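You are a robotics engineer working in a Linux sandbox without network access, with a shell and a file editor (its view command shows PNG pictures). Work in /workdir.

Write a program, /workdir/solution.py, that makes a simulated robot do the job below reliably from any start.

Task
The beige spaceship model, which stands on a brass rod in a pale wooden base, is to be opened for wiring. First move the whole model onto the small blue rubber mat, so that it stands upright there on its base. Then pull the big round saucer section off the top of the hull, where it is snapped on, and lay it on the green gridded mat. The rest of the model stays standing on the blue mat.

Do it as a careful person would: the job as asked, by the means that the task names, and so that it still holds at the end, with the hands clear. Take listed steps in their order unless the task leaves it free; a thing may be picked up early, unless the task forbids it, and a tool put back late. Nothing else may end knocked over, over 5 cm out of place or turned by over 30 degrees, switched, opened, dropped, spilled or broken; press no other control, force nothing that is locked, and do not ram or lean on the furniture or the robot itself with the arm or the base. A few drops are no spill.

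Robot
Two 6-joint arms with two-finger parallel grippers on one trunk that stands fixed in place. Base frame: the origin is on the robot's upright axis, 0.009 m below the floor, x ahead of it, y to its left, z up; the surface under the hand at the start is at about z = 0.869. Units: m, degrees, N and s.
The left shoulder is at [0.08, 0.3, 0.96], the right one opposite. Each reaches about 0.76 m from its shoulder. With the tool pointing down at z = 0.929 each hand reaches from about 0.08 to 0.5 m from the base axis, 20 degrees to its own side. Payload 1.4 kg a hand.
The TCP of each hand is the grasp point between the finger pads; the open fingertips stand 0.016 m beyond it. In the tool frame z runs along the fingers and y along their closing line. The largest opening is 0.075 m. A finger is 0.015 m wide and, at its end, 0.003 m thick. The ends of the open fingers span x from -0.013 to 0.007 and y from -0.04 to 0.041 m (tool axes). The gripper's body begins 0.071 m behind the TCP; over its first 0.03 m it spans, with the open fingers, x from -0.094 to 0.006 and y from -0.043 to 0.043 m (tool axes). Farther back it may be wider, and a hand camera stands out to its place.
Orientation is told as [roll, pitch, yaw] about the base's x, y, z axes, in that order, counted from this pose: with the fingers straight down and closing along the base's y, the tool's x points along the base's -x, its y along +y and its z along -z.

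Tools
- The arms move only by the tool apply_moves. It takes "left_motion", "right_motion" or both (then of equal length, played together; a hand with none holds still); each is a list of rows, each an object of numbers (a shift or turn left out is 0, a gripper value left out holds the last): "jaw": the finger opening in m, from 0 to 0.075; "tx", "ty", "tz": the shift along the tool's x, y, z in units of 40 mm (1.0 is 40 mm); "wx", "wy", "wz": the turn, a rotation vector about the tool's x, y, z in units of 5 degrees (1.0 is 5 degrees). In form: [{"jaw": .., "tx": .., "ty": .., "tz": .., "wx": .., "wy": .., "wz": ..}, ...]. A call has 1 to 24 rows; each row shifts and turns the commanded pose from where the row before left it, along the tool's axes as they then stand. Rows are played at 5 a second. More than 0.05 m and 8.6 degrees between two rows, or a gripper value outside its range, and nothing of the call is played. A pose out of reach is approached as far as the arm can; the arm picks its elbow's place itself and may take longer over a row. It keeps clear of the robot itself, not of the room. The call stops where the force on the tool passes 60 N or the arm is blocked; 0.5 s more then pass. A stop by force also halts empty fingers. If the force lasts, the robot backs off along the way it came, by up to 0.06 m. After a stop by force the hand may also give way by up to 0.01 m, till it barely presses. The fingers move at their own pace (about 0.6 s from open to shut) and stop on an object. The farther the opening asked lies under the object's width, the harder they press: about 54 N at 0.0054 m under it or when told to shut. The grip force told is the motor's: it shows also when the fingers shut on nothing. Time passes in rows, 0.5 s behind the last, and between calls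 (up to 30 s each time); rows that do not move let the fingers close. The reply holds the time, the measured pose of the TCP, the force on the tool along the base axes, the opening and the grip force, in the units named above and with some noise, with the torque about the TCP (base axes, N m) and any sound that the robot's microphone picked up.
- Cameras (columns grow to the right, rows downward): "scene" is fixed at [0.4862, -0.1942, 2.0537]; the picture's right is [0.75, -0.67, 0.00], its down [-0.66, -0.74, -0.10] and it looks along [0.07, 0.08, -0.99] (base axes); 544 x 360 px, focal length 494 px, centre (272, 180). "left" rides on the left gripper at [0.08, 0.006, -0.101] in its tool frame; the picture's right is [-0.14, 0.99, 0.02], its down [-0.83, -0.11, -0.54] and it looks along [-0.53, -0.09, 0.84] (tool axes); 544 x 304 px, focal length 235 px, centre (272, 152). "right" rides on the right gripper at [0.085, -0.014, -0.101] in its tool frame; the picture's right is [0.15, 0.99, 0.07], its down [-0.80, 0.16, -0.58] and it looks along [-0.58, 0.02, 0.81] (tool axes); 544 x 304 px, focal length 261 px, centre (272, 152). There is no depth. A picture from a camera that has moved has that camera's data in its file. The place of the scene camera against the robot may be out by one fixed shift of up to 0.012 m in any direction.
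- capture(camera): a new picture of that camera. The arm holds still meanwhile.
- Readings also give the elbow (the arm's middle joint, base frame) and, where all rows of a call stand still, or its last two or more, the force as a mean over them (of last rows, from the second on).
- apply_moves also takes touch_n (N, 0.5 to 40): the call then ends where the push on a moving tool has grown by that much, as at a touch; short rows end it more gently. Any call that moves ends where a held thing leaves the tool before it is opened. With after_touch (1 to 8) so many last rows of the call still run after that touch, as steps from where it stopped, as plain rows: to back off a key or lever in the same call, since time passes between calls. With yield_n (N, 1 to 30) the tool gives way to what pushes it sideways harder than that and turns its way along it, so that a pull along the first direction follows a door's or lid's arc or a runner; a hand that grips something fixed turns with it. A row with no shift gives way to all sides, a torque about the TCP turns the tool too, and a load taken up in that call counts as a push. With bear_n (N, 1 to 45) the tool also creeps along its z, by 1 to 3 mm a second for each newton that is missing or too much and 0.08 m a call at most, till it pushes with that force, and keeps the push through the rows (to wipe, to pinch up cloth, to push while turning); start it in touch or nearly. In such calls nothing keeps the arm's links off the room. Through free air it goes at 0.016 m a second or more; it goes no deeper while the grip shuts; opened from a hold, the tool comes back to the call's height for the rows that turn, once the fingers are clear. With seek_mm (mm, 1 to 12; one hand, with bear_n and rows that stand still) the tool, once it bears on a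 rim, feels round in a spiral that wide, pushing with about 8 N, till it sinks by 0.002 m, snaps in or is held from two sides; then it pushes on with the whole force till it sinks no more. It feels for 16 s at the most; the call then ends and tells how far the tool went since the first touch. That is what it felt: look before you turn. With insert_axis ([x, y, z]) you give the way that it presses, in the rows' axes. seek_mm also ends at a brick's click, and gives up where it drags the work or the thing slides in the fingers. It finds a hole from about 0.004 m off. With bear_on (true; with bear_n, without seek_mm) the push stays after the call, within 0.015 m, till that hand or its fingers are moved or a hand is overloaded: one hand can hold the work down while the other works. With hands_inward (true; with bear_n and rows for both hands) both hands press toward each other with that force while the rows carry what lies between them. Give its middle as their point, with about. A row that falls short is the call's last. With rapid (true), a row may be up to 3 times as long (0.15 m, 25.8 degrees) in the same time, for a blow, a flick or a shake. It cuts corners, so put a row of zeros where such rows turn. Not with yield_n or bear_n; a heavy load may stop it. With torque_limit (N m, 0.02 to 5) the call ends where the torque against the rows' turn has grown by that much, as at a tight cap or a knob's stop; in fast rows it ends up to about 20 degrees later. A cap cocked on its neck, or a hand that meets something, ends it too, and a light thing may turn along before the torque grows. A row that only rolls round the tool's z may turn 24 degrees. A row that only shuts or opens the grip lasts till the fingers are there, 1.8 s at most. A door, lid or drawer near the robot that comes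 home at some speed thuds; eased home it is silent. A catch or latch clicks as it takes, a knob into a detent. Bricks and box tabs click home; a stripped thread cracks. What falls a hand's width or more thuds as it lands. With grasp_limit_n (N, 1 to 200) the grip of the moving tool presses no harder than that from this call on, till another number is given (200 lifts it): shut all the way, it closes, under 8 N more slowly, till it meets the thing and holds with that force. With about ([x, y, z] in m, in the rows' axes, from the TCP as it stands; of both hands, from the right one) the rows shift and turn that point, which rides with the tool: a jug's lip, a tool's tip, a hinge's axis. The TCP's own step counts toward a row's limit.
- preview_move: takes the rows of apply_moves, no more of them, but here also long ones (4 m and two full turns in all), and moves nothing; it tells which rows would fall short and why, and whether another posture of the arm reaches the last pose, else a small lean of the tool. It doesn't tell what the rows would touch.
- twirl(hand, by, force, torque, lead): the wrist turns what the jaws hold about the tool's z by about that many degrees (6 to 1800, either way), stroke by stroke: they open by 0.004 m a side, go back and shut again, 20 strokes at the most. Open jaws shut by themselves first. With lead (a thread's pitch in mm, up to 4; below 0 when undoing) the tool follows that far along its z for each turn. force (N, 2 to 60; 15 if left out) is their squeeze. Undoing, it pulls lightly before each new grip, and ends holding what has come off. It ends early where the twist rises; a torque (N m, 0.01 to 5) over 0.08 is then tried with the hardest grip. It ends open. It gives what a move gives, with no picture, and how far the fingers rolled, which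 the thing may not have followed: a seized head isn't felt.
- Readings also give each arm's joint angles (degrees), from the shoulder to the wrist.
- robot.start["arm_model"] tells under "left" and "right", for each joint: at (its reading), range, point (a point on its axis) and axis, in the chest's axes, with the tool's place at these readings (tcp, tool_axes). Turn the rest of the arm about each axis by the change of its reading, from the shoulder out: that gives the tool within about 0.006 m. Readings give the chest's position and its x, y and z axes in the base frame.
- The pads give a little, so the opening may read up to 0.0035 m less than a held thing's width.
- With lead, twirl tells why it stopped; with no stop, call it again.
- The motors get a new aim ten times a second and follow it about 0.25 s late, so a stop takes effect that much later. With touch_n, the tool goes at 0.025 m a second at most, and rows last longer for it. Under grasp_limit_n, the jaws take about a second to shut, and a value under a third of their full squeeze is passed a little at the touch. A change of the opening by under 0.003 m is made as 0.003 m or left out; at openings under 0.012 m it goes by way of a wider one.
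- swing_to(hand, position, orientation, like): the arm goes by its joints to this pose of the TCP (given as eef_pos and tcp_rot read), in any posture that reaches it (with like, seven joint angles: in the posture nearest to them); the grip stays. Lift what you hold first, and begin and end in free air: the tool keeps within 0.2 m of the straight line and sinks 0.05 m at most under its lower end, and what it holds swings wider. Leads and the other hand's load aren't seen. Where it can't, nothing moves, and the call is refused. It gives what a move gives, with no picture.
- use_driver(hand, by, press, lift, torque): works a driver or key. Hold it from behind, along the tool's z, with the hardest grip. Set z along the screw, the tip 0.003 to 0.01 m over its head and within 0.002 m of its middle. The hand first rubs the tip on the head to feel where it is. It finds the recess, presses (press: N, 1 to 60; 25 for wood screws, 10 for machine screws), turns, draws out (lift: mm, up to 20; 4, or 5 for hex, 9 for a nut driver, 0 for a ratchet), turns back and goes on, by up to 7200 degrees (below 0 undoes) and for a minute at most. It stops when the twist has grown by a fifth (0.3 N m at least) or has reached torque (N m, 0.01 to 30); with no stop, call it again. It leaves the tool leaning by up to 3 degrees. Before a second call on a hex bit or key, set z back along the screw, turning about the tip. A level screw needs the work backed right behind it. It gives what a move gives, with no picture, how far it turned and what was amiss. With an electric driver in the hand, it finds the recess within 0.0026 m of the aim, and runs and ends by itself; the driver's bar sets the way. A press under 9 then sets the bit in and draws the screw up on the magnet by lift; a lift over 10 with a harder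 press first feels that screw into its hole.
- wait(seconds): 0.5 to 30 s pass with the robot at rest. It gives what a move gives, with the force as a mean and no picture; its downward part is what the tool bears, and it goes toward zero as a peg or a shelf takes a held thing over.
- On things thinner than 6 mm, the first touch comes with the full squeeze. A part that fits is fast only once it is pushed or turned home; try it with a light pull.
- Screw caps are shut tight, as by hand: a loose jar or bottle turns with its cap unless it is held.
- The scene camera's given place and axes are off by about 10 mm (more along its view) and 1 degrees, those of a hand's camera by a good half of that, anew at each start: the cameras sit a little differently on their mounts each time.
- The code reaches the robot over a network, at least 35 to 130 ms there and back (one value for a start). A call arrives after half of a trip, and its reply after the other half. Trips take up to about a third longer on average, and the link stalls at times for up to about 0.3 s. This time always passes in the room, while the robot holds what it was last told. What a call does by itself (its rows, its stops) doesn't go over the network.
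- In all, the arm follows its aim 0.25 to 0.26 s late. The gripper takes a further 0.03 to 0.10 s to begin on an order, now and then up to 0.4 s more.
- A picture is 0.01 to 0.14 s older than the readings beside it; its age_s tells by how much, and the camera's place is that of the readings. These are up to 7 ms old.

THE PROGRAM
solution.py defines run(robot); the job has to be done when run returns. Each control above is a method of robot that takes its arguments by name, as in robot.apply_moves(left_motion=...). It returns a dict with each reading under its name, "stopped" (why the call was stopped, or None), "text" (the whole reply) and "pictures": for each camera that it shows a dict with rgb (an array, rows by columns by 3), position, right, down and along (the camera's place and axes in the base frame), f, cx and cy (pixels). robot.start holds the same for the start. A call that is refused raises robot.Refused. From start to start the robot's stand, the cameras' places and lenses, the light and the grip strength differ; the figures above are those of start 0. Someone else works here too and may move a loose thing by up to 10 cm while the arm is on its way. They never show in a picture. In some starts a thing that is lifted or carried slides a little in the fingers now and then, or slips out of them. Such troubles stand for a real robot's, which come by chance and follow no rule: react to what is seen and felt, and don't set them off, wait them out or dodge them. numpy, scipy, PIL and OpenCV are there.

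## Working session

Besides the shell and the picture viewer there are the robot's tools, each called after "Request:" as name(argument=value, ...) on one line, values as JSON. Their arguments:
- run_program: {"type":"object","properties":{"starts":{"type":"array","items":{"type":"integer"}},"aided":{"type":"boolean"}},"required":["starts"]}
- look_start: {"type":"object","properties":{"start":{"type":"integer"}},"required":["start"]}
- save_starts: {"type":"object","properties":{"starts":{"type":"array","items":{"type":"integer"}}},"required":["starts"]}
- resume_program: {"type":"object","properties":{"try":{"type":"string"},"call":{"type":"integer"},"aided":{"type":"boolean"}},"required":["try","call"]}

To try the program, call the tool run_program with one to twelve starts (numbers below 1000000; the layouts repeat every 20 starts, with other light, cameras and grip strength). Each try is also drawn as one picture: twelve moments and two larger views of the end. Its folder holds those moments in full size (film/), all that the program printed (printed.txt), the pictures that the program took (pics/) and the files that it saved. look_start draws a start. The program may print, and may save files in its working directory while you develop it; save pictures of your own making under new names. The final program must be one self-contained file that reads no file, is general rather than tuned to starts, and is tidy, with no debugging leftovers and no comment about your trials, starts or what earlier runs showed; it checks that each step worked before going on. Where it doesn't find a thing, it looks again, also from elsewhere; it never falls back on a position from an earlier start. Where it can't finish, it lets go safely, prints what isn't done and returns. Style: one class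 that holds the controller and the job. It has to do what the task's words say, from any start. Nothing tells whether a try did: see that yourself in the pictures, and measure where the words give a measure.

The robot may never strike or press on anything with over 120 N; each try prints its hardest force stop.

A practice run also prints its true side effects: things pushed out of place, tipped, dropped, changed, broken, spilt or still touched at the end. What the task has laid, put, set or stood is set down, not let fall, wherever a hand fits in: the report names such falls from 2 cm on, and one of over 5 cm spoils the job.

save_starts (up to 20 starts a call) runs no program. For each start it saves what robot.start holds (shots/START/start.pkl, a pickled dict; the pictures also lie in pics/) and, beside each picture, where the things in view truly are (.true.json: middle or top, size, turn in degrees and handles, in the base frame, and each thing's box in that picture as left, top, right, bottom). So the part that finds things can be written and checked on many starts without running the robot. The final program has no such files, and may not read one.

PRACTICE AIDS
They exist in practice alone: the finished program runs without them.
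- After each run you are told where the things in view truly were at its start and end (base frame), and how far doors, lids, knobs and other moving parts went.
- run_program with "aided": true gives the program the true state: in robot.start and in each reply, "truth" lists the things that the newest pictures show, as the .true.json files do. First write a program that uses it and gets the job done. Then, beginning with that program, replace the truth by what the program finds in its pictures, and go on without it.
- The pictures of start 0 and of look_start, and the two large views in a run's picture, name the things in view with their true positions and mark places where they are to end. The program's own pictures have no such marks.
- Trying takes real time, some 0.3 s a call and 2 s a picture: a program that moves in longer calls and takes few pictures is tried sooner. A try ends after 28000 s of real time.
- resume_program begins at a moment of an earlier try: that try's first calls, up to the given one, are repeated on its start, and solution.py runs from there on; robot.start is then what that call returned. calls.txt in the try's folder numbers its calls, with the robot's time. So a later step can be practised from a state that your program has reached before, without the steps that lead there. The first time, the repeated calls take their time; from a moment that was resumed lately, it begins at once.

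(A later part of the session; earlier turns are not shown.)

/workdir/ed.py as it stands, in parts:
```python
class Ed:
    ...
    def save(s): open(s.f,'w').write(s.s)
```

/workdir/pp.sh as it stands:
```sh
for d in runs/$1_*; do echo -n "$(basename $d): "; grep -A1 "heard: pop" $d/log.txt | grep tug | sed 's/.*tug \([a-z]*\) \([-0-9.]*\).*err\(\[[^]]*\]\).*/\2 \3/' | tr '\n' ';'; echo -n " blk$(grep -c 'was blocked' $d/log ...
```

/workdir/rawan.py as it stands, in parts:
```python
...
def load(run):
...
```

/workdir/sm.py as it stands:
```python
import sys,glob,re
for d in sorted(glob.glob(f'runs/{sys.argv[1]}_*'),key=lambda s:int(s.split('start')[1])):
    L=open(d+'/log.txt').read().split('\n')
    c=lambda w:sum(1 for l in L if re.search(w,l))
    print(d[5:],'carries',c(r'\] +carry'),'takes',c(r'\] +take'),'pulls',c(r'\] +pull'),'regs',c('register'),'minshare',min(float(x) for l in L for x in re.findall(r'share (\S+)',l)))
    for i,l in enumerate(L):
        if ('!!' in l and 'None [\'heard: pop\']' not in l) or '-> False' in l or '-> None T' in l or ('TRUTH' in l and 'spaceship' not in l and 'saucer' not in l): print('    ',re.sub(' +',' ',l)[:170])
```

Request:
run_program(starts=[49,50,53,54,55], aided=true)

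```text
start 49: the program ran to its end; ended at 231 s after 139 calls; force stops 0; side effects: saucer on the floor; picture: runs/027_start49/film.png
truly, at the start (base frame, m): spaceship model middle [0.707, 0.184, 1.024], turned -89.0 degrees; soldering mat top [0.484, 0.306, 0.855], turned -83.0 degrees; silicone soldering mat middle [0.484, 0.306, 0.854], turned -89.0 degrees; green work mat middle [0.421, -0.066, 0.853], turned -89.0 degrees; black lead middle [0.661, -0.213, 0.856]; barrel plug middle [0.65, -0.432, 0.857], turned -154.0 degrees; red lead middle [0.67, -0.212, 0.855]; long clip jaw middle [0.673, -0.222, 0.858], turned to -0.0 degrees (shut 0.0, open 22.0); long crocodile clip middle [0.67, -0.21, 0.854], turned -78.0 degrees; blue led board middle [0.519, -0.591, 0.857], turned -38.0 degrees; red clip lead middle [0.727, -0.143, 0.853]; wiring note middle [0.689, -0.051, 0.852], its own corners [[0.586, 0.01, 0.852], [0.591, -0.12, 0.852], [0.791, -0.112, 0.852], [0.786, 0.018, 0.852]], 100% lying open; red led board middle [0.584, -0.672, 0.857], turned -89.0 degrees; soldering iron cord middle [0.818, -0.209, 0.89]; strip of masking tape middle [0.712, 0.297, 1.195], turned -89.0 degrees
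truly, at the end (base frame, m): spaceship model middle [0.46, 0.336, 1.029], turned -50.0 degrees; soldering mat top [0.484, 0.305, 0.855], turned -83.0 degrees; blue led board middle [0.519, -0.591, 0.857], turned -38.0 degrees; strip of masking tape middle [0.392, 0.427, 1.2], turned -50.0 degrees; red led board middle [0.584, -0.672, 0.857], turned -89.0 degrees
truly, parts that move: long clip jaw turns from 0 (shut) to 22 (open) degrees: -0 at the start, -0 to -0 on the way, -0 at the end; fine current knob turns from 0 (shut) to 300 (open) degrees: 0 at the start, 0 to 0 on the way, 0 at the end; current knob turns from 0 (shut) to 300 (open) degrees: 150 at the start, 150 to 150 on the way, 150 at the end; fine voltage knob turns from 0 (shut) to 300 (open) degrees: 0 at the start, 0 to 0 on the way, 0 at the end; voltage knob turns from 0 (shut) to 300 (open) degrees: 0 at the start, 0 to 0 on the way, 0 at the end; earth terminal turns from 0 (shut) to 360 (open) degrees: 0 at the start, 0 to 0 on the way, 0 at the end; clamp lever turns from 0 (shut) to 42 (open) degrees: -0 at the start, -0 to -0 on the way, -0 at the end
drop kind 2
Stopped: no camera shows the saucer
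Not done: the saucer is not seen lying on the green mat
time 230.8

start 50: the program ran to its end; ended at 255 s after 139 calls; force stops 0; side effects: none; picture: runs/027_start50/film.png
truly, at the start (base frame, m): spaceship model middle [0.718, -0.039, 1.028], turned -88.0 degrees; soldering mat top [0.494, 0.082, 0.858], turned -82.0 degrees; green work mat middle [0.434, -0.29, 0.857], turned -88.0 degrees; silicone soldering mat middle [0.494, 0.082, 0.858], turned -88.0 degrees; soft dusting brush middle [0.555, 0.521, 0.859], turned -52.0 degrees; black lead middle [0.677, -0.427, 0.859]; wiring note middle [0.701, -0.273, 0.856], its own corners [[0.598, -0.213, 0.856], [0.604, -0.343, 0.856], [0.804, -0.334, 0.856], [0.798, -0.204, 0.856]], 100% lying open; red lead middle [0.68, -0.437, 0.859]; red paint brush middle [0.648, 0.563, 0.859], turned -96.0 degrees; red clip lead middle [0.772, -0.365, 0.859]; ribbed paint test plate middle [0.733, 0.531, 0.858], turned -81.0 degrees; barrel plug middle [0.665, -0.655, 0.861], turned -153.0 degrees; sanding block middle [0.606, 0.695, 0.87], turned -88.0 degrees
truly, at the end (base frame, m): spaceship model middle [0.466, 0.109, 1.033], turned -47.0 degrees; saucer section middle [0.439, -0.283, 0.881], turned -31.0 degrees; green work mat middle [0.434, -0.29, 0.857], turned -88.0 degrees; soft dusting brush middle [0.555, 0.521, 0.859], turned -52.0 degrees; strip of masking tape middle [0.395, 0.198, 1.203], turned -47.0 degrees; sanding block middle [0.606, 0.695, 0.87], turned -88.0 degrees; red paint brush middle [0.648, 0.563, 0.859], turned -96.0 degrees; blue led board middle [0.558, -0.81, 0.86], turned -74.0 degrees
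truly, parts that move: clamp lever turns from 0 (shut) to 42 (open) degrees: -0 at the start, -0 to -0 on the way, -0 at the end
drop kind 1
Done.
time 254.9

start 53: the program ran to its end; ended at 231 s after 136 calls; force stops 0; side effects: none; picture: runs/027_start53/film.png
truly, at the start (base frame, m): spaceship model middle [0.705, 0.13, 1.025], turned -92.0 degrees; soldering mat top [0.488, 0.263, 0.856], turned -86.0 degrees; silicone soldering mat middle [0.488, 0.263, 0.855], turned -92.0 degrees; green work mat middle [0.408, -0.105, 0.854], turned -92.0 degrees; red lead middle [0.65, -0.262, 0.856]; black lead middle [0.648, -0.249, 0.856]; long clip jaw middle [0.656, -0.29, 0.86], turned to -0.0 degrees (shut 0.0, open 22.0); long crocodile clip middle [0.658, -0.277, 0.855], turned -97.0 degrees; red clip lead middle [0.718, -0.205, 0.854]; wiring note middle [0.675, -0.103, 0.853], its own corners [[0.576, -0.038, 0.853], [0.575, -0.168, 0.853], [0.775, -0.169, 0.853], [0.776, -0.039, 0.853]], 100% lying open; soldering iron cord middle [0.791, -0.278, 0.892]; soldering iron middle [0.825, -0.265, 1.001], turned -92.0 degrees; heat dial middle [0.835, -0.268, 0.892], turned to 0.0 degrees (shut 0.0, open 270.0); red paint brush middle [0.666, 0.66, 0.857], turned -80.0 degrees; strip of masking tape middle [0.715, 0.243, 1.196], turned -92.0 degrees
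truly, at the end (base frame, m): spaceship model middle [0.463, 0.289, 1.03], turned -51.0 degrees; strip of masking tape middle [0.397, 0.382, 1.201], turned -51.0 degrees; fine enamelled wire middle [0.452, 0.261, 1.035]
truly, parts that move: long clip jaw turns from 0 (shut) to 22 (open) degrees: -0 at the start, -0 to -0 on the way, -0 at the end; heat dial turns from 0 (shut) to 270 (open) degrees: 0 at the start, 0 to 0 on the way, 0 at the end; fine current knob turns from 0 (shut) to 300 (open) degrees: 0 at the start, 0 to 0 on the way, 0 at the end; current knob turns from 0 (shut) to 300 (open) degrees: 150 at the start, 150 to 150 on the way, 150 at the end; fine voltage knob turns from 0 (shut) to 300 (open) degrees: 0 at the start, 0 to 0 on the way, 0 at the end; voltage knob turns from 0 (shut) to 300 (open) degrees: 0 at the start, 0 to 0 on the way, 0 at the end; earth terminal turns from 0 (shut) to 360 (open) degrees: 0 at the start, 0 to 0 on the way, 0 at the end; power button slides from 0 (shut) to 4 (open) mm: -0 at the start, -0 to -0 on the way, -0 at the end
drop kind 1
Done.
time 230.5

start 54: the program ran to its end; ended at 208 s after 123 calls; force stops 0; side effects: saucer is still touched; picture: runs/027_start54/film.png
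truly, at the start (base frame, m): spaceship model middle [0.723, -0.114, 1.041], turned -95.0 degrees; soldering mat top [0.513, 0.03, 0.871], turned -89.0 degrees; green work mat middle [0.414, -0.334, 0.87], turned -95.0 degrees; silicone soldering mat middle [0.513, 0.03, 0.87], turned -95.0 degrees; soft dusting brush middle [0.629, 0.492, 0.872], turned -55.0 degrees; black lead middle [0.646, -0.49, 0.871]; red lead middle [0.647, -0.503, 0.871]
truly, at the end (base frame, m): spaceship model middle [0.489, 0.059, 1.045], turned -55.0 degrees; green work mat middle [0.414, -0.334, 0.87], turned -95.0 degrees; saucer section middle [0.25, -0.47, 0.882], turned -56.0 degrees; deflector dish middle [0.581, -0.059, 1.194], turned -55.0 degrees; fine enamelled wire middle [0.478, 0.025, 1.051]; black lead middle [0.646, -0.49, 0.871]; fine yellow wire middle [0.446, 0.132, 1.124]; strip of masking tape middle [0.431, 0.156, 1.216], turned -55.0 degrees; red lead middle [0.647, -0.503, 0.871]
truly, parts that move: clamp lever turns from 0 (shut) to 42 (open) degrees: -0 at the start, -0 to -0 on the way, -0 at the end; fine current knob turns from 0 (shut) to 300 (open) degrees: 0 at the start, 0 to 0 on the way, 0 at the end; current knob turns from 0 (shut) to 300 (open) degrees: 150 at the start, 150 to 150 on the way, 150 at the end; fine voltage knob turns from 0 (shut) to 300 (open) degrees: 0 at the start, 0 to 0 on the way, 0 at the end; voltage knob turns from 0 (shut) to 300 (open) degrees: 0 at the start, 0 to 0 on the way, 0 at the end
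drop kind 2
Stopped: no hand can take up the saucer where it lies
Not done: the saucer is not seen lying on the green mat
time 207.5

start 55: the program ran to its end; ended at 265 s after 155 calls; force stops 0; side effects: none; picture: runs/027_start55/film.png
truly, at the start (base frame, m): spaceship model middle [0.735, -0.141, 1.03], turned -87.0 degrees; soldering mat top [0.507, -0.028, 0.86], turned -81.0 degrees; green work mat middle [0.459, -0.401, 0.859], turned -87.0 degrees; soft dusting brush middle [0.572, 0.395, 0.861], turned -64.0 degrees; red paint brush middle [0.598, 0.421, 0.861], turned -63.0 degrees; silicone soldering mat middle [0.507, -0.028, 0.859], turned -87.0 degrees; wiring note middle [0.726, -0.376, 0.857], its own corners [[0.621, -0.319, 0.857], [0.631, -0.449, 0.857], [0.831, -0.434, 0.857], [0.821, -0.304, 0.857]], 100% lying open; sanding block middle [0.601, 0.589, 0.872], turned -87.0 degrees; black lead middle [0.707, -0.53, 0.861]; red lead middle [0.71, -0.541, 0.861]; wooden stirring stick middle [0.791, 0.306, 0.858], turned -72.0 degrees; ribbed paint test plate middle [0.761, 0.478, 0.86], turned -84.0 degrees; hull cover middle [0.711, 0.585, 0.862], turned -87.0 degrees; long crocodile clip middle [0.723, -0.592, 0.86], turned -116.0 degrees; red clip lead middle [0.786, -0.503, 0.861]
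truly, at the end (base frame, m): spaceship model middle [0.482, -0.002, 1.034], turned -47.0 degrees; saucer section middle [0.466, -0.401, 0.883], turned -48.0 degrees; green work mat middle [0.46, -0.401, 0.859], turned -87.0 degrees; sanding block middle [0.601, 0.589, 0.872], turned -87.0 degrees; soft dusting brush middle [0.572, 0.395, 0.861], turned -64.0 degrees; red paint brush middle [0.598, 0.421, 0.861], turned -63.0 degrees
truly, parts that move: fine current knob turns from 0 (shut) to 300 (open) degrees: 0 at the start, 0 to 0 on the way, 0 at the end; current knob turns from 0 (shut) to 300 (open) degrees: 150 at the start, 150 to 150 on the way, 150 at the end; fine voltage knob turns from 0 (shut) to 300 (open) degrees: 0 at the start, 0 to 0 on the way, 0 at the end; voltage knob turns from 0 (shut) to 300 (open) degrees: 0 at the start, 0 to 0 on the way, 0 at the end; clamp lever turns from 0 (shut) to 42 (open) degrees: -0 at the start, -0 to -0 on the way, -0 at the end
drop kind 1
Done.
time 265.0
```

```bash
cd /workdir && for s in 50 53 55; do echo == $s; sed -n '/ fetch_saucer/,/=fetch/p' runs/027_start$s/log.txt | grep -vE "fit|see_mat|park|travel" | sed 's/  */ /g' | cut -c1-170 | head -$([ $s = 50 ] && echo 28 || echo 10); done
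```

```text
== 50
[120] fetch_saucer
[122] move right H[ 0.288 -0.425 0.907]az-3 dip22.0 0.008 -> True err[-0. -1. 1.][-0.3 -0.1 0. ] F[-2.6 -0.5 1.7] w0.075 g0.0
[122] settle right -> True err[-0. -1. 1.][-0.3 -0.1 0. ] F[-2.6 -0.5 1.7] w0.075 g0.0
[123] move right H[ 0.363 -0.429 0.907]az-3 dip22.0 0.008 -> True err[-3. 2. -2.][0.3 0.3 0. ] F[-3.1 2.1 2.1] w0.075 g0.0
[124] settle right -> True err[-0. 0. -1.][0. 0.1 0.1] F[-1.9 1.1 0.4] w0.075 g0.1
[125] TRUTH moved saucer section [0.425, -0.429, 0.881] [0.431, -0.427, 0.886] yaw -56.0 tilt 14 [0.819, 0.954]
[125] set_jaw right 0.000 24 -> True err[ 1. -1. -2.][ 0.1 0. -0.2] F[0.5 1.1 0.4] w0.0255 g21.6
[126] TRUTH moved saucer section [0.431, -0.427, 0.886] [0.431, -0.428, 0.962] yaw -56.0 tilt 15 [0.893, 1.032]
[126] move right H[ 0.363 -0.429 0.987]az-3 dip22.0 0.008 1.000 -> True err[ 0. -1. -4.][ 0.6 0.7 -0.5] F[ 1.4 0.9 -3.9] w0.0255 g21.9
[126] lay right H[-0.073 0. 0. ]az0 dip-0.0 H[ 0.386 -0.31 0.916]az21 dip22.0
[127] TRUTH moved saucer section [0.431, -0.428, 0.962] [0.445, -0.281, 0.964] yaw -33.0 tilt 15 [0.896, 1.033]
[127] move right H[ 0.386 -0.31 0.987]az21 dip22.0 0.018 None -> True err[ 1. -1. -2.][-0.2 0.4 -0.5] F[-1.3 1.1 -3.6] w0.0255 g22.2
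[128] move right H[ 0.386 -0.31 0.976]az21 dip22.0 0.018 None -> True err[ 3. -3. 4.][-0.4 -0.1 -0.4] F[-1.1 0. 0.3] w0.0255 g21.7
[129] settle right 0.005 -> True err[ 1. -1. -2.][-0. 0.3 -0.3] F[-0.5 -1.3 1.4] w0.0255 g22.2
[131] TRUTH moved saucer section [0.445, -0.28, 0.954] [0.443, -0.278, 0.892] yaw -33.0 tilt 15 [0.822, 0.963]
[131] move right H[ 0.386 -0.31 0.916]az21 dip22.0 0.006 0.000 -> True err[-1. -0. -3.][ 0.3 1. -0.2] F[-0.5 1.1 1.2] w0.0255 g21.7
[131] =lay -> None 
[131] leave_saucer right
[132] set_jaw right 0.040 24 -> True err[-2. -1. -3.][ 0.2 1. -0.2] F[0. 1.1 1.6] w0.0396 g0.1
[133] set_jaw right 0.055 24 -> True err[-1. -0. -3.][ 0.1 0.8 -0.2] F[-1. 0.2 0.5] w0.0546 g0.1
[134] set_jaw right 0.075 24 -> True err[-0. -0. -1.][-0. 0.3 0. ] F[0.4 0.8 0. ] w0.0746 g0.1
[135] move right H[ 0.304 -0.332 0.916]az21 dip22.0 0.012 -> True err[ 1. -2. -1.][-0.3 0.3 -0.3] F[ 1.9 -1. -0.9] w0.0746 g0.0
[136] see_saucer scene ns -> True T[ 0.438 -0.284 0.888][ 2.5 8.4 -1.4]
[137] move right H[ 0.304 -0.332 0.996]az21 dip22.0 -> True err[-1. 0. -3.][ 0.2 0.6 -0. ] F[ 1.2 0.3 -2.4] w0.0746 g0.1
[137] =leave_saucer -> None 
[138] =fetch_saucer -> None 
== 53
[116] fetch_saucer
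[118] move right H[ 0.288 -0.308 0.903]az29 dip22.0 0.008 -> True err[ 1. -2. 1.][-0.4 0.1 -0.2] F[-1.8 0. 1.9] w0.075 g0.1
[119] settle right -> True err[-0. 0. -1.][-0.2 0.1 -0. ] F[-0.4 -0.1 1.7] w0.075 g0.0
[120] move right H[ 0.354 -0.272 0.903]az29 dip22.0 0.008 -> True err[-5. 3. -2.][0.8 0.2 0.6] F[-2.6 0. 1.1] w0.075 g0.0
[121] settle right -> True err[ 1. -1. 1.][-0.1 -0.4 0. ] F[-2.1 -0.5 1.9] w0.075 g0.1
[122] set_jaw right 0.000 24 -> True err[ 2. -1. 1.][-0.1 0. 0. ] F[-1.3 0.2 0.5] w0.0264 g22.2
[123] TRUTH moved saucer section [0.416, -0.237, 0.882] [0.415, -0.237, 0.956] yaw -30.0 tilt 14 [0.888, 1.025]
[123] move right H[ 0.354 -0.272 0.983]az29 dip22.0 0.008 1.000 -> True err[ 1. -0. -3.][ 0. 1. -0.3] F[ 0. -0.4 -4.2] w0.0264 g22.3
[123] lay right H[-0.073 0. 0. ]az0 dip-0.0 H[ 0.37 -0.144 0.912]az49 dip22.0
[124] TRUTH moved saucer section [0.415, -0.237, 0.956] [0.411, -0.09, 0.956] yaw -9.0 tilt 14 [0.888, 1.024]
== 55
[136] fetch_saucer
[138] move right H[ 0.337 -0.497 0.908]az-18 dip22.0 0.008 -> True err[ 1. -2. 2.][-0.5 0.1 0.3] F[ 0.1 -0.7 1.5] w0.075 g0.0
[139] settle right -> True err[-0. 1. -0.][-0.1 -0.1 0. ] F[-0.5 -0.2 1.8] w0.075 g0.1
[140] move right H[ 0.408 -0.521 0.908]az-18 dip22.0 0.008 -> True err[-2. 1. 1.][-0.3 -0.2 -0.1] F[-2.9 1.9 2. ] w0.075 g0.0
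[141] settle right -> True err[-1. 0. -1.][-0. 0. -0.] F[-2.2 2.5 2. ] w0.075 g0.1
[142] set_jaw right 0.000 24 -> True err[-1. 1. -2.][ 0.3 0.2 -0.2] F[-1.5 3.2 1. ] w0.0288 g25.0
[143] TRUTH moved saucer section [0.464, -0.539, 0.884] [0.463, -0.539, 0.951] yaw -72.0 tilt 17 [0.876, 1.026]
[143] move right H[ 0.408 -0.521 0.988]az-18 dip22.0 0.008 1.000 -> True err[ -1. 1. -10.][ 1.3 1.1 -0.4] F[-0.3 -0.8 -3.8] w0.0285 g22.7
[143] lay right H[-0.073 0. 0. ]az0 dip-0.0 H[ 0.415 -0.405 0.917]az4 dip22.0
[144] TRUTH moved saucer section [0.463, -0.539, 0.951] [0.473, -0.402, 0.96] yaw -50.0 tilt 16 [0.888, 1.033]
```

```bash
cd /workdir && python3 - <<'E'
import json
t=json.load(open('shots/41/pics/000_scene.true.json'))
for k,v in t.items():
    if k!='things': print(k,v)
for o in t['things']:
    if any(w in o['name'] for w in ('mat','spaceship','saucer')): print(o)
E
cat main.py dbg.py > solution.py
```

```text
time_s 0.0
{'name': 'spaceship model', 'centre': [0.73, 0.219, 1.032], 'size': [0.326, 0.237, 0.345], 'yaw': -84.0, 'tilt': 0, 'foot_top_z': [0.86, 1.205], 'box': [321, 21, 431, 216]}
{'name': 'soldering mat', 'top': [0.497, 0.322, 0.862], 'size': [0.167, 0.088], 'yaw': -78.0}
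{'name': 'silicone soldering mat', 'centre': [0.497, 0.322, 0.862], 'size': [0.186, 0.108, 0.005], 'yaw': -84.0, 'tilt': 0, 'foot_top_z': [0.86, 0.864], 'box': [237, 106, 289, 190]}
{'name': 'green work mat', 'centre': [0.466, -0.054, 0.861], 'size': [0.294, 0.216, 0.003], 'yaw': -84.0, 'tilt': 0, 'foot_top_z': [0.86, 0.863], 'box': [230, 219, 373, 360]}
```

Request:
run_program(starts=[56,57,58,59,60,61,62,63,65,66])

```text
start 56: the program ran to its end; ended at 210 s after 127 calls; force stops 0; side effects: none; picture: runs/028_start56/film.png
truly, at the start (base frame, m): spaceship model middle [0.743, -0.084, 1.037], turned -94.0 degrees; soldering mat top [0.533, 0.059, 0.868], turned -88.0 degrees; green work mat middle [0.435, -0.305, 0.866], turned -94.0 degrees; silicone soldering mat middle [0.533, 0.059, 0.867], turned -94.0 degrees; soft dusting brush middle [0.66, 0.529, 0.868], turned -73.0 degrees; red paint brush middle [0.737, 0.495, 0.868], turned -94.0 degrees; wiring note middle [0.703, -0.316, 0.865], its own corners [[0.607, -0.246, 0.865], [0.599, -0.375, 0.865], [0.799, -0.387, 0.865], [0.806, -0.257, 0.865]], 100% lying open; black lead middle [0.663, -0.466, 0.868]; red lead middle [0.663, -0.48, 0.868]; ribbed paint test plate middle [0.815, 0.462, 0.867], turned -107.0 degrees
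truly, at the end (base frame, m): spaceship model middle [0.513, 0.086, 1.042], turned -54.0 degrees; saucer section middle [0.437, -0.319, 0.89], turned -62.0 degrees; green work mat middle [0.435, -0.305, 0.866], turned -94.0 degrees; blue led board middle [0.512, -0.804, 0.869], turned -141.0 degrees; barrel plug middle [0.627, -0.692, 0.87], turned -159.0 degrees; red lead middle [0.663, -0.48, 0.868]; black lead middle [0.663, -0.466, 0.868]; strip of masking tape middle [0.453, 0.182, 1.213], turned -54.0 degrees; soft dusting brush middle [0.66, 0.529, 0.868], turned -73.0 degrees
truly, parts that move: fine current knob turns from 0 (shut) to 300 (open) degrees: 0 at the start, 0 to 0 on the way, 0 at the end; current knob turns from 0 (shut) to 300 (open) degrees: 150 at the start, 150 to 150 on the way, 150 at the end; fine voltage knob turns from 0 (shut) to 300 (open) degrees: 0 at the start, 0 to 0 on the way, 0 at the end; voltage knob turns from 0 (shut) to 300 (open) degrees: 0 at the start, 0 to 0 on the way, 0 at the end; power button slides from 0 (shut) to 4 (open) mm: -0 at the start, -0 to -0 on the way, -0 at the end; minus terminal turns from 0 (shut) to 360 (open) degrees: -0 at the start, -0 to -0 on the way, -0 at the end; clamp lever turns from 0 (shut) to 42 (open) degrees: -0 at the start, -0 to -0 on the way, -0 at the end
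Done.
time 209.9

start 57: the program ran to its end; ended at 242 s after 151 calls; force stops 0; side effects: none; picture: runs/028_start57/film.png
truly, at the start (base frame, m): spaceship model middle [0.745, -0.131, 1.031], turned -96.0 degrees; soldering mat top [0.54, 0.02, 0.861], turned -90.0 degrees; green work mat middle [0.429, -0.34, 0.86], turned -96.0 degrees; wiring note middle [0.696, -0.361, 0.858], its own corners [[0.603, -0.287, 0.858], [0.59, -0.416, 0.858], [0.79, -0.435, 0.858], [0.802, -0.306, 0.858]], 100% lying open; silicone soldering mat middle [0.54, 0.02, 0.861], turned -96.0 degrees; black lead middle [0.651, -0.509, 0.862]; red lead middle [0.657, -0.517, 0.862]; soft dusting brush middle [0.676, 0.502, 0.862], turned -88.0 degrees; red clip lead middle [0.723, -0.463, 0.86]; long crocodile clip middle [0.679, -0.543, 0.86], turned -80.0 degrees; red paint brush middle [0.759, 0.421, 0.862], turned -110.0 degrees; long clip jaw middle [0.681, -0.556, 0.865], turned to -0.0 degrees (shut 0.0, open 22.0)
truly, at the end (base frame, m): spaceship model middle [0.519, 0.053, 1.036], turned -61.0 degrees; saucer section middle [0.445, -0.352, 0.884], turned -67.0 degrees; green work mat middle [0.429, -0.34, 0.86], turned -96.0 degrees; black lead middle [0.651, -0.509, 0.862]; red lead middle [0.657, -0.517, 0.862]; barrel plug middle [0.607, -0.733, 0.864], turned -161.0 degrees
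truly, parts that move: long clip jaw turns from 0 (shut) to 22 (open) degrees: -0 at the start, -0 to -0 on the way, -0 at the end; fine current knob turns from 0 (shut) to 300 (open) degrees: 0 at the start, 0 to 0 on the way, 0 at the end; current knob turns from 0 (shut) to 300 (open) degrees: 150 at the start, 150 to 150 on the way, 150 at the end; fine voltage knob turns from 0 (shut) to 300 (open) degrees: 0 at the start, 0 to 0 on the way, 0 at the end; voltage knob turns from 0 (shut) to 300 (open) degrees: 0 at the start, 0 to 0 on the way, 0 at the end; clamp lever turns from 0 (shut) to 42 (open) degrees: -0 at the start, -0 to -0 on the way, -0 at the end
Done.
time 241.9

start 58: the program ran to its end; ended at 201 s after 120 calls; force stops 0; side effects: none; picture: runs/028_start58/film.png
truly, at the start (base frame, m): spaceship model middle [0.756, -0.095, 1.027], turned -95.0 degrees; soldering mat top [0.547, 0.05, 0.857], turned -89.0 degrees; green work mat middle [0.447, -0.313, 0.856], turned -95.0 degrees; silicone soldering mat middle [0.547, 0.05, 0.856], turned -95.0 degrees; soft dusting brush middle [0.651, 0.478, 0.858], turned -150.0 degrees; wiring note middle [0.714, -0.327, 0.854], its own corners [[0.619, -0.255, 0.854], [0.61, -0.385, 0.854], [0.81, -0.398, 0.854], [0.818, -0.268, 0.854]], 100% lying open; black lead middle [0.671, -0.482, 0.858]; red lead middle [0.675, -0.487, 0.858]; red paint brush middle [0.771, 0.482, 0.858], turned -103.0 degrees
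truly, at the end (base frame, m): spaceship model middle [0.523, 0.076, 1.031], turned -55.0 degrees; saucer section middle [0.44, -0.321, 0.88], turned -62.0 degrees; green work mat middle [0.447, -0.313, 0.856], turned -95.0 degrees; soft dusting brush middle [0.651, 0.478, 0.858], turned -150.0 degrees; long clip jaw middle [0.671, -0.507, 0.861], turned to -0.0 degrees (shut 0.0, open 22.0); black lead middle [0.671, -0.482, 0.858]; strip of masking tape middle [0.465, 0.173, 1.202], turned -55.0 degrees; barrel plug middle [0.636, -0.702, 0.86], turned -160.0 degrees; red lead middle [0.675, -0.487, 0.858]; long crocodile clip middle [0.673, -0.495, 0.857], turned -100.0 degrees; blue led board middle [0.527, -0.839, 0.859], turned -119.0 degrees
truly, parts that move: long clip jaw turns from 0 (shut) to 22 (open) degrees: -0 at the start, -0 to -0 on the way, -0 at the end; fine current knob turns from 0 (shut) to 300 (open) degrees: 0 at the start, 0 to 0 on the way, 0 at the end; current knob turns from 0 (shut) to 300 (open) degrees: 150 at the start, 150 to 150 on the way, 150 at the end; fine voltage knob turns from 0 (shut) to 300 (open) degrees: 0 at the start, 0 to 0 on the way, 0 at the end; power button slides from 0 (shut) to 4 (open) mm: -0 at the start, -0 to -0 on the way, -0 at the end; voltage knob turns from 0 (shut) to 300 (open) degrees: 0 at the start, 0 to 0 on the way, 0 at the end; clamp lever turns from 0 (shut) to 42 (open) degrees: -0 at the start, -0 to -0 on the way, -0 at the end
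Done.
time 201.4

start 59: the program ran to its end; ended at 224 s after 140 calls; force stops 0; side effects: none; picture: runs/028_start59/film.png
truly, at the start (base frame, m): spaceship model middle [0.751, -0.136, 1.034], turned -97.0 degrees; soldering mat top [0.546, 0.016, 0.865], turned -91.0 degrees; green work mat middle [0.434, -0.344, 0.863], turned -97.0 degrees; wiring note middle [0.7, -0.366, 0.862], its own corners [[0.607, -0.291, 0.862], [0.594, -0.421, 0.862], [0.793, -0.441, 0.862], [0.806, -0.311, 0.862]], 100% lying open; silicone soldering mat middle [0.546, 0.016, 0.864], turned -97.0 degrees; black lead middle [0.66, -0.508, 0.865]; long crocodile clip middle [0.655, -0.514, 0.864], turned -142.0 degrees; soft dusting brush middle [0.689, 0.484, 0.866], turned -98.0 degrees; red lead middle [0.66, -0.522, 0.865]; red clip lead middle [0.732, -0.451, 0.864]; red paint brush middle [0.774, 0.454, 0.866], turned -104.0 degrees
truly, at the end (base frame, m): spaceship model middle [0.523, 0.047, 1.039], turned -56.0 degrees; saucer section middle [0.431, -0.35, 0.887], turned -67.0 degrees; green work mat middle [0.434, -0.344, 0.863], turned -97.0 degrees; long clip jaw middle [0.646, -0.522, 0.868], turned to -0.0 degrees (shut 0.0, open 22.0); black lead middle [0.66, -0.508, 0.865]; red lead middle [0.66, -0.522, 0.865]; long crocodile clip middle [0.655, -0.514, 0.864], turned -142.0 degrees; barrel plug middle [0.609, -0.738, 0.867], turned -163.0 degrees
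truly, parts that move: long clip jaw turns from 0 (shut) to 22 (open) degrees: -0 at the start, -0 to -0 on the way, -0 at the end; fine current knob turns from 0 (shut) to 300 (open) degrees: 0 at the start, 0 to 0 on the way, 0 at the end; current knob turns from 0 (shut) to 300 (open) degrees: 150 at the start, 150 to 150 on the way, 150 at the end; fine voltage knob turns from 0 (shut) to 300 (open) degrees: 0 at the start, 0 to 0 on the way, 0 at the end; voltage knob turns from 0 (shut) to 300 (open) degrees: 0 at the start, 0 to 0 on the way, 0 at the end; clamp lever turns from 0 (shut) to 42 (open) degrees: -0 at the start, -0 to -0 on the way, -0 at the end
Done.
time 223.4

start 60: the program ran to its end; ended at 195 s after 122 calls; force stops 0; side effects: none; picture: runs/028_start60/film.png
truly, at the start (base frame, m): spaceship model middle [0.744, -0.099, 1.041], turned -90.0 degrees; soldering mat top [0.525, 0.029, 0.872], turned -84.0 degrees; green work mat middle [0.452, -0.34, 0.87], turned -90.0 degrees; silicone soldering mat middle [0.525, 0.029, 0.871], turned -90.0 degrees; wiring note middle [0.72, -0.333, 0.869], its own corners [[0.619, -0.269, 0.869], [0.621, -0.399, 0.869], [0.821, -0.397, 0.869], [0.819, -0.267, 0.869]], 100% lying open; black lead middle [0.691, -0.485, 0.872]; red lead middle [0.693, -0.496, 0.872]
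truly, at the end (base frame, m): spaceship model middle [0.496, 0.049, 1.046], turned -52.0 degrees; saucer section middle [0.451, -0.353, 0.894], turned -67.0 degrees; green work mat middle [0.452, -0.34, 0.87], turned -90.0 degrees
truly, parts that move: fine current knob turns from 0 (shut) to 300 (open) degrees: 0 at the start, 0 to 0 on the way, 0 at the end; current knob turns from 0 (shut) to 300 (open) degrees: 150 at the start, 150 to 150 on the way, 150 at the end; fine voltage knob turns from 0 (shut) to 300 (open) degrees: 0 at the start, 0 to 0 on the way, 0 at the end; voltage knob turns from 0 (shut) to 300 (open) degrees: 0 at the start, 0 to 0 on the way, 0 at the end; clamp lever turns from 0 (shut) to 42 (open) degrees: -0 at the start, -0 to -0 on the way, -0 at the end
Done.
time 195.0

start 61: the program ran to its end; ended at 246 s after 155 calls; force stops 0; side effects: none; picture: runs/028_start61/film.png
truly, at the start (base frame, m): spaceship model middle [0.73, 0.219, 1.032], turned -84.0 degrees; soldering mat top [0.497, 0.322, 0.862], turned -78.0 degrees; silicone soldering mat middle [0.497, 0.322, 0.862], turned -84.0 degrees; green work mat middle [0.466, -0.054, 0.861], turned -84.0 degrees; barrel plug middle [0.725, -0.4, 0.865], turned -149.0 degrees; blue led board middle [0.663, -0.518, 0.865], turned -62.0 degrees; black lead middle [0.719, -0.171, 0.863]; red lead middle [0.73, -0.174, 0.864]; long crocodile clip middle [0.752, -0.271, 0.862], turned -126.0 degrees; red clip lead middle [0.808, -0.171, 0.863]; wiring note middle [0.732, -0.017, 0.86], its own corners [[0.624, 0.036, 0.86], [0.64, -0.093, 0.86], [0.839, -0.069, 0.86], [0.823, 0.06, 0.86]], 100% lying open; red led board middle [0.68, -0.644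, 0.865], turned -84.0 degrees
truly, at the end (base frame, m): spaceship model middle [0.474, 0.351, 1.037], turned -50.0 degrees; fine yellow wire middle [0.425, 0.42, 1.115]; strip of masking tape middle [0.408, 0.443, 1.207], turned -50.0 degrees; blue led board middle [0.663, -0.518, 0.865], turned -62.0 degrees
truly, parts that move: heat dial turns from 0 (shut) to 270 (open) degrees: 0 at the start, 0 to 0 on the way, 0 at the end; fine current knob turns from 0 (shut) to 300 (open) degrees: 0 at the start, 0 to 0 on the way, 0 at the end; current knob turns from 0 (shut) to 300 (open) degrees: 150 at the start, 150 to 150 on the way, 150 at the end; fine voltage knob turns from 0 (shut) to 300 (open) degrees: 0 at the start, 0 to 0 on the way, 0 at the end; voltage knob turns from 0 (shut) to 300 (open) degrees: 0 at the start, 0 to 0 on the way, 0 at the end; red rocker switch turns from -12 (shut) to 12 (open) degrees: -12 at the start, -12 to -12 on the way, -12 at the end; power button slides from 0 (shut) to 4 (open) mm: -0 at the start, -0 to -0 on the way, -0 at the end; clamp lever turns from 0 (shut) to 42 (open) degrees: -0 at the start, -0 to -0 on the way, -0 at the end
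Done.
time 245.4

start 62: the program ran to its end; ended at 215 s after 120 calls; force stops 0; side effects: none; picture: runs/028_start62/film.png
truly, at the start (base frame, m): spaceship model middle [0.736, 0.116, 1.029], turned -89.0 degrees; soldering mat top [0.513, 0.239, 0.859], turned -83.0 degrees; silicone soldering mat middle [0.513, 0.239, 0.858], turned -89.0 degrees; green work mat middle [0.449, -0.133, 0.858], turned -89.0 degrees; black lead middle [0.689, -0.276, 0.859]; red lead middle [0.692, -0.289, 0.859]; barrel plug middle [0.677, -0.5, 0.862], turned -151.0 degrees; wiring note middle [0.717, -0.119, 0.856], its own corners [[0.615, -0.057, 0.856], [0.619, -0.187, 0.856], [0.819, -0.18, 0.856], [0.814, -0.051, 0.856]], 100% lying open; blue led board middle [0.631, -0.595, 0.861], turned -64.0 degrees; red clip lead middle [0.782, -0.24, 0.857]; soft dusting brush middle [0.624, 0.635, 0.86], turned -113.0 degrees; soldering iron cord middle [0.843, -0.286, 0.895]
truly, at the end (base frame, m): spaceship model middle [0.488, 0.267, 1.034], turned -48.0 degrees; strip of masking tape middle [0.418, 0.356, 1.204], turned -48.0 degrees; blue led board middle [0.631, -0.595, 0.861], turned -64.0 degrees
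truly, parts that move: fine current knob turns from 0 (shut) to 300 (open) degrees: 0 at the start, 0 to 0 on the way, 0 at the end; current knob turns from 0 (shut) to 300 (open) degrees: 150 at the start, 150 to 150 on the way, 150 at the end; fine voltage knob turns from 0 (shut) to 300 (open) degrees: 0 at the start, 0 to 0 on the way, 0 at the end; voltage knob turns from 0 (shut) to 300 (open) degrees: 0 at the start, 0 to 0 on the way, 0 at the end; earth terminal turns from 0 (shut) to 360 (open) degrees: 0 at the start, 0 to 0 on the way, 0 at the end; clamp lever turns from 0 (shut) to 42 (open) degrees: -0 at the start, -0 to -0 on the way, -0 at the end
Done.
time 214.4

start 63: the program ran to its end; ended at 212 s after 125 calls; force stops 0; side effects: none; picture: runs/028_start63/film.png
truly, at the start (base frame, m): spaceship model middle [0.754, -0.103, 1.032], turned -89.0 degrees; soldering mat top [0.53, 0.019, 0.862], turned -83.0 degrees; green work mat middle [0.469, -0.352, 0.861], turned -89.0 degrees; soft dusting brush middle [0.634, 0.424, 0.864], turned -70.0 degrees; silicone soldering mat middle [0.53, 0.019, 0.862], turned -89.0 degrees; red paint brush middle [0.674, 0.499, 0.864], turned -60.0 degrees; wiring note middle [0.736, -0.337, 0.86], its own corners [[0.633, -0.276, 0.86], [0.639, -0.406, 0.86], [0.838, -0.398, 0.86], [0.833, -0.268, 0.86]], 100% lying open; black lead middle [0.713, -0.485, 0.864]; red lead middle [0.713, -0.505, 0.863]; sanding block middle [0.647, 0.632, 0.875], turned -89.0 degrees; long crocodile clip middle [0.748, -0.551, 0.862], turned -154.0 degrees; red clip lead middle [0.807, -0.465, 0.863]
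truly, at the end (base frame, m): spaceship model middle [0.501, 0.045, 1.037], turned -49.0 degrees; saucer section middle [0.455, -0.361, 0.885], turned -67.0 degrees; green work mat middle [0.469, -0.352, 0.861], turned -89.0 degrees; soft dusting brush middle [0.634, 0.424, 0.864], turned -70.0 degrees; sanding block middle [0.647, 0.632, 0.875], turned -89.0 degrees; red paint brush middle [0.674, 0.499, 0.864], turned -60.0 degrees
truly, parts that move: fine current knob turns from 0 (shut) to 300 (open) degrees: 0 at the start, 0 to 0 on the way, 0 at the end; current knob turns from 0 (shut) to 300 (open) degrees: 150 at the start, 150 to 150 on the way, 150 at the end; fine voltage knob turns from 0 (shut) to 300 (open) degrees: 0 at the start, 0 to 0 on the way, 0 at the end; voltage knob turns from 0 (shut) to 300 (open) degrees: 0 at the start, 0 to 0 on the way, 0 at the end; clamp lever turns from 0 (shut) to 42 (open) degrees: -0 at the start, -0 to -0 on the way, -0 at the end; power button slides from 0 (shut) to 4 (open) mm: -0 at the start, -0 to -0 on the way, -0 at the end; minus terminal turns from 0 (shut) to 360 (open) degrees: -0 at the start, -0 to -0 on the way, -0 at the end
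Done.
time 212.1

start 65: the program ran to its end; ended at 180 s after 113 calls; force stops 0; side effects: none; picture: runs/028_start65/film.png
truly, at the start (base frame, m): spaceship model middle [0.749, 0.19, 1.034], turned -88.0 degrees; soldering mat top [0.525, 0.31, 0.865], turned -82.0 degrees; silicone soldering mat middle [0.525, 0.31, 0.864], turned -88.0 degrees; green work mat middle [0.467, -0.062, 0.863], turned -88.0 degrees; red lead middle [0.718, -0.204, 0.865]; black lead middle [0.714, -0.19, 0.865]; blue led board middle [0.618, -0.571, 0.866], turned -71.0 degrees; long crocodile clip middle [0.748, -0.221, 0.864], turned -144.0 degrees; wiring note middle [0.734, -0.045, 0.862], its own corners [[0.631, 0.015, 0.862], [0.637, -0.114, 0.862], [0.837, -0.104, 0.862], [0.83, 0.025, 0.862]], 100% lying open; red clip lead middle [0.792, -0.138, 0.863]
truly, at the end (base frame, m): spaceship model middle [0.501, 0.336, 1.039], turned -58.0 degrees; fine yellow wire middle [0.461, 0.411, 1.118]; strip of masking tape middle [0.447, 0.436, 1.21], turned -58.0 degrees; blue led board middle [0.618, -0.571, 0.866], turned -71.0 degrees; fine enamelled wire middle [0.487, 0.31, 1.044]; red led board middle [0.637, -0.667, 0.866], turned -88.0 degrees
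truly, parts that move: voltage knob turns from 0 (shut) to 300 (open) degrees: 0 at the start, 0 to 0 on the way, 0 at the end; fine current knob turns from 0 (shut) to 300 (open) degrees: 0 at the start, 0 to 0 on the way, 0 at the end; current knob turns from 0 (shut) to 300 (open) degrees: 150 at the start, 150 to 150 on the way, 150 at the end; fine voltage knob turns from 0 (shut) to 300 (open) degrees: 0 at the start, 0 to 0 on the way, 0 at the end; power button slides from 0 (shut) to 4 (open) mm: -0 at the start, -0 to -0 on the way, -0 at the end; clamp lever turns from 0 (shut) to 42 (open) degrees: -0 at the start, -0 to -0 on the way, -0 at the end
Done.
time 180.3

start 66: the program ran to its end; ended at 201 s after 131 calls; force stops 0; side effects: none; picture: runs/028_start66/film.png
truly, at the start (base frame, m): spaceship model middle [0.716, 0.096, 1.033], turned -91.0 degrees; soldering mat top [0.497, 0.226, 0.863], turned -85.0 degrees; silicone soldering mat middle [0.497, 0.226, 0.862], turned -91.0 degrees; green work mat middle [0.422, -0.143, 0.861], turned -91.0 degrees; black lead middle [0.66, -0.29, 0.863]; red lead middle [0.662, -0.3, 0.863]; barrel plug middle [0.639, -0.517, 0.866], turned -156.0 degrees; wiring note middle [0.69, -0.138, 0.86], its own corners [[0.589, -0.073, 0.86], [0.59, -0.203, 0.86], [0.79, -0.202, 0.86], [0.789, -0.072, 0.86]], 100% lying open; blue led board middle [0.575, -0.653, 0.865], turned -47.0 degrees; soft dusting brush middle [0.556, 0.679, 0.864], turned -91.0 degrees; soldering iron cord middle [0.818, -0.302, 0.898]; soldering iron middle [0.842, -0.297, 1.008], turned -91.0 degrees; red paint brush middle [0.689, 0.644, 0.864], turned -94.0 degrees
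truly, at the end (base frame, m): spaceship model middle [0.471, 0.252, 1.037], turned -50.0 degrees; fine yellow wire middle [0.422, 0.32, 1.116]; blue led board middle [0.575, -0.653, 0.865], turned -47.0 degrees; strip of masking tape middle [0.404, 0.343, 1.208], turned -50.0 degrees; barrel plug middle [0.639, -0.517, 0.866], turned -156.0 degrees; red led board middle [0.565, -0.755, 0.865], turned -91.0 degrees; saucer section middle [0.43, -0.15, 0.885], turned -33.0 degrees; green work mat middle [0.422, -0.143, 0.861], turned -91.0 degrees; soft dusting brush middle [0.556, 0.679, 0.864], turned -91.0 degrees
truly, parts that move: heat dial turns from 0 (shut) to 270 (open) degrees: 0 at the start, 0 to 0 on the way, 0 at the end; fine current knob turns from 0 (shut) to 300 (open) degrees: 0 at the start, 0 to 0 on the way, 0 at the end; current knob turns from 0 (shut) to 300 (open) degrees: 150 at the start, 150 to 150 on the way, 150 at the end; fine voltage knob turns from 0 (shut) to 300 (open) degrees: 0 at the start, 0 to 0 on the way, 0 at the end; voltage knob turns from 0 (shut) to 300 (open) degrees: 0 at the start, 0 to 0 on the way, 0 at the end; earth terminal turns from 0 (shut) to 360 (open) degrees: 0 at the start, 0 to 0 on the way, 0 at the end; clamp lever turns from 0 (shut) to 42 (open) degrees: -0 at the start, -0 to -0 on the way, -0 at the end
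Done.
time 201.4
```

```bash
cd /workdir && bash pp.sh 028; python3 sm.py 028; ls runs/028_start56/film | tail -4; cat > mont.py <<'E'
import sys,glob
from PIL import Image,ImageDraw
ds=sorted(glob.glob(f'runs/{sys.argv[1]}_*'),key=lambda s:int(s.split('start')[1]))
W=Image.new('RGB',(4*453,300*((len(ds)+3)//4)))
for i,d in enumerate(ds):
    im=Image.open(d+'/film.png').convert('RGB').crop((18,600,622,1000)).resize((453,300),Image.LANCZOS)
    ImageDraw.Draw(im).text((4,286),d[9:],fill='white');W.paste(im,(i%4*453,i//4*300))
W.save('/tmp/m.png')
E
python3 mont.py 028
```

```text
028_start56: 14.500 [-42. -14. 132.]; blk0 | 028_start57: 8.500 [-17.  -4.  78.]; blk0 | 028_start58: 16.000 [-45. -14. 143.]; blk0 | 028_start59: 17.500 [-51. -10. 145.]; blk0 | 028_start60: 8.500 [-16.  -3.  74.]; blk0 | 028_start61: 17.500 [-41. -48. 170.]; blk0 | 028_start62: 16.000 [-45. -37. 167.]; blk0 | 028_start63: 16.000 [-44.  -7. 131.]; blk0 | 028_start65: 7.000 [-6. -8. 58.]; blk0 | 028_start66: 11.500 [-29. -24. 125.]; blk0 | 
028_start56 carries 1 takes 3 pulls 1 regs 16 minshare 0.24
028_start57 carries 2 takes 4 pulls 1 regs 18 minshare 0.18
028_start58 carries 1 takes 3 pulls 1 regs 14 minshare 0.21
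028_start59 carries 1 takes 3 pulls 1 regs 18 minshare 0.17
028_start60 carries 1 takes 3 pulls 1 regs 15 minshare 0.22
028_start61 carries 2 takes 4 pulls 1 regs 19 minshare 0.11
028_start62 carries 1 takes 3 pulls 1 regs 14 minshare 0.17
028_start63 carries 1 takes 3 pulls 1 regs 15 minshare 0.23
028_start65 carries 1 takes 3 pulls 1 regs 14 minshare 0.08
028_start66 carries 1 takes 3 pulls 1 regs 17 minshare 0.12
08_126s.png
09_158s.png
10_191s.png
11_210s.png
```

View /tmp/m.png

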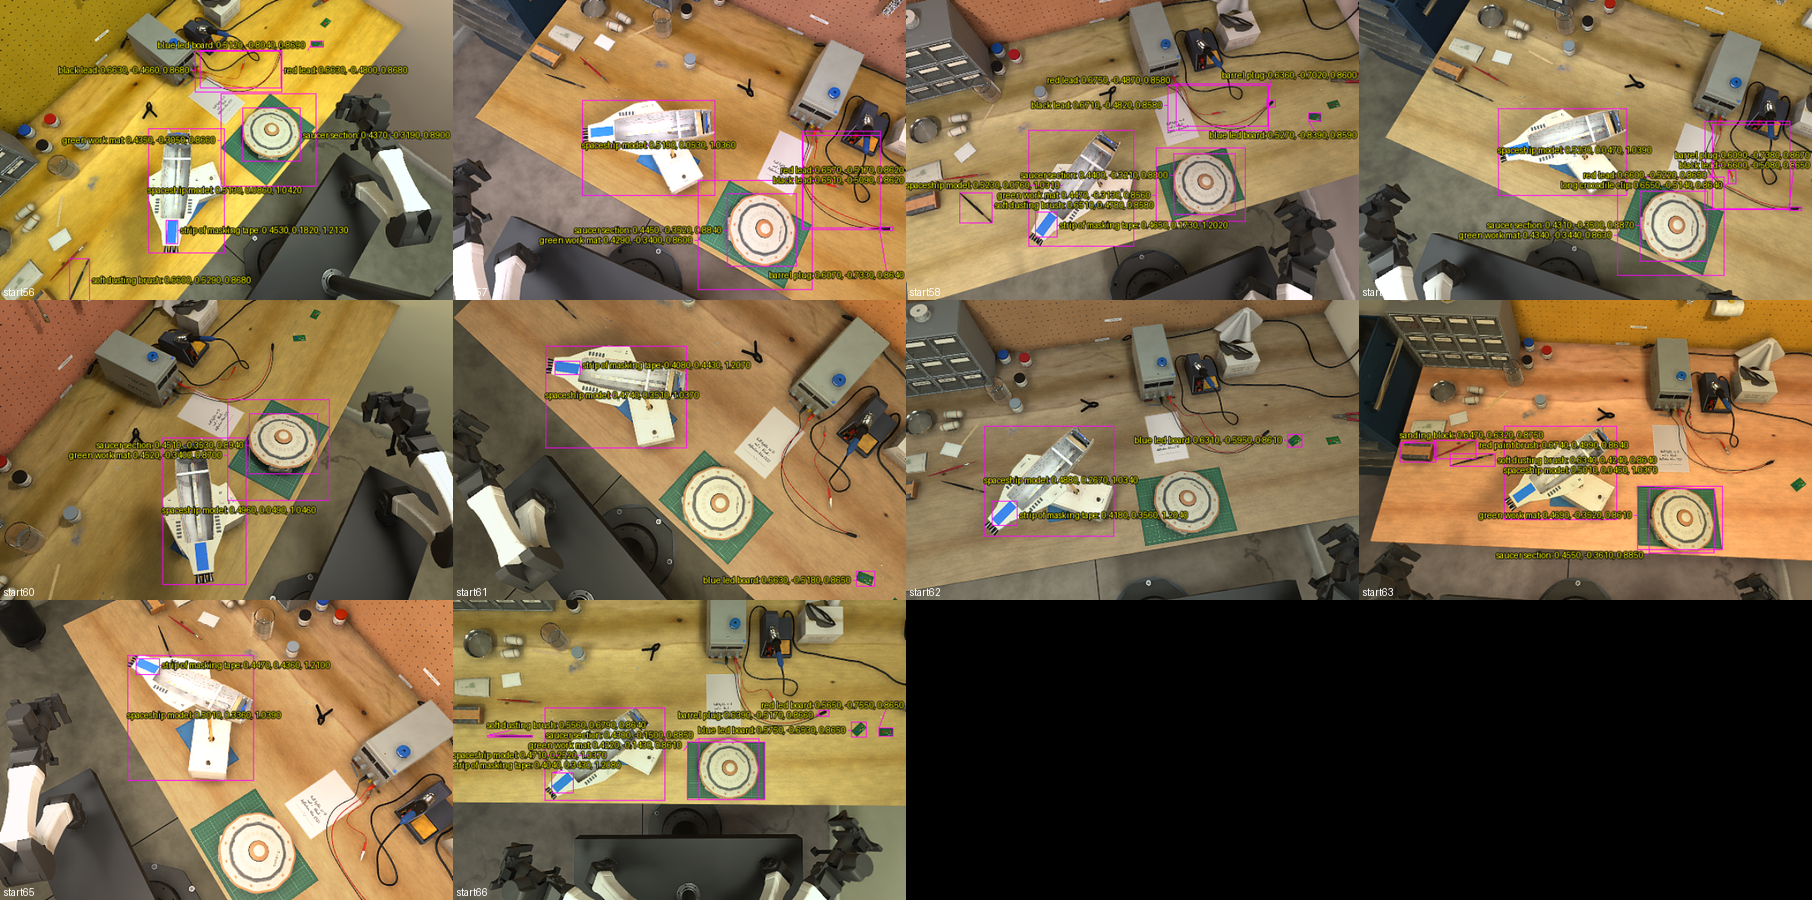

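Request:
save_starts(starts=[100,101,102,103,105,106,107,108,109,110,111,112,113,114,115,116,117,118,119,120])

```text
shots/100: start.pkl, pics/000_scene.true.json, pics/000_right.true.json, pics/000_left.true.json
shots/101: start.pkl, pics/000_scene.true.json, pics/000_right.true.json, pics/000_left.true.json
shots/102: start.pkl, pics/000_scene.true.json, pics/000_right.true.json, pics/000_left.true.json
shots/103: start.pkl, pics/000_scene.true.json, pics/000_right.true.json, pics/000_left.true.json
shots/105: start.pkl, pics/000_scene.true.json, pics/000_right.true.json, pics/000_left.true.json
shots/106: start.pkl, pics/000_scene.true.json, pics/000_right.true.json, pics/000_left.true.json
shots/107: start.pkl, pics/000_scene.true.json, pics/000_right.true.json, pics/000_left.true.json
shots/108: start.pkl, pics/000_scene.true.json, pics/000_right.true.json, pics/000_left.true.json
shots/109: start.pkl, pics/000_scene.true.json, pics/000_right.true.json, pics/000_left.true.json
shots/110: start.pkl, pics/000_scene.true.json, pics/000_right.true.json, pics/000_left.true.json
shots/111: start.pkl, pics/000_scene.true.json, pics/000_right.true.json, pics/000_left.true.json
shots/112: start.pkl, pics/000_scene.true.json, pics/000_right.true.json, pics/000_left.true.json
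shots/113: start.pkl, pics/000_scene.true.json, pics/000_right.true.json, pics/000_left.true.json
shots/114: start.pkl, pics/000_scene.true.json, pics/000_right.true.json, pics/000_left.true.json
shots/115: start.pkl, pics/000_scene.true.json, pics/000_right.true.json, pics/000_left.true.json
shots/116: start.pkl, pics/000_scene.true.json, pics/000_right.true.json, pics/000_left.true.json
shots/117: start.pkl, pics/000_scene.true.json, pics/000_right.true.json, pics/000_left.true.json
shots/118: start.pkl, pics/000_scene.true.json, pics/000_right.true.json, pics/000_left.true.json
shots/119: start.pkl, pics/000_scene.true.json, pics/000_right.true.json, pics/000_left.true.json
shots/120: start.pkl, pics/000_scene.true.json, pics/000_right.true.json, pics/000_left.true.json
```

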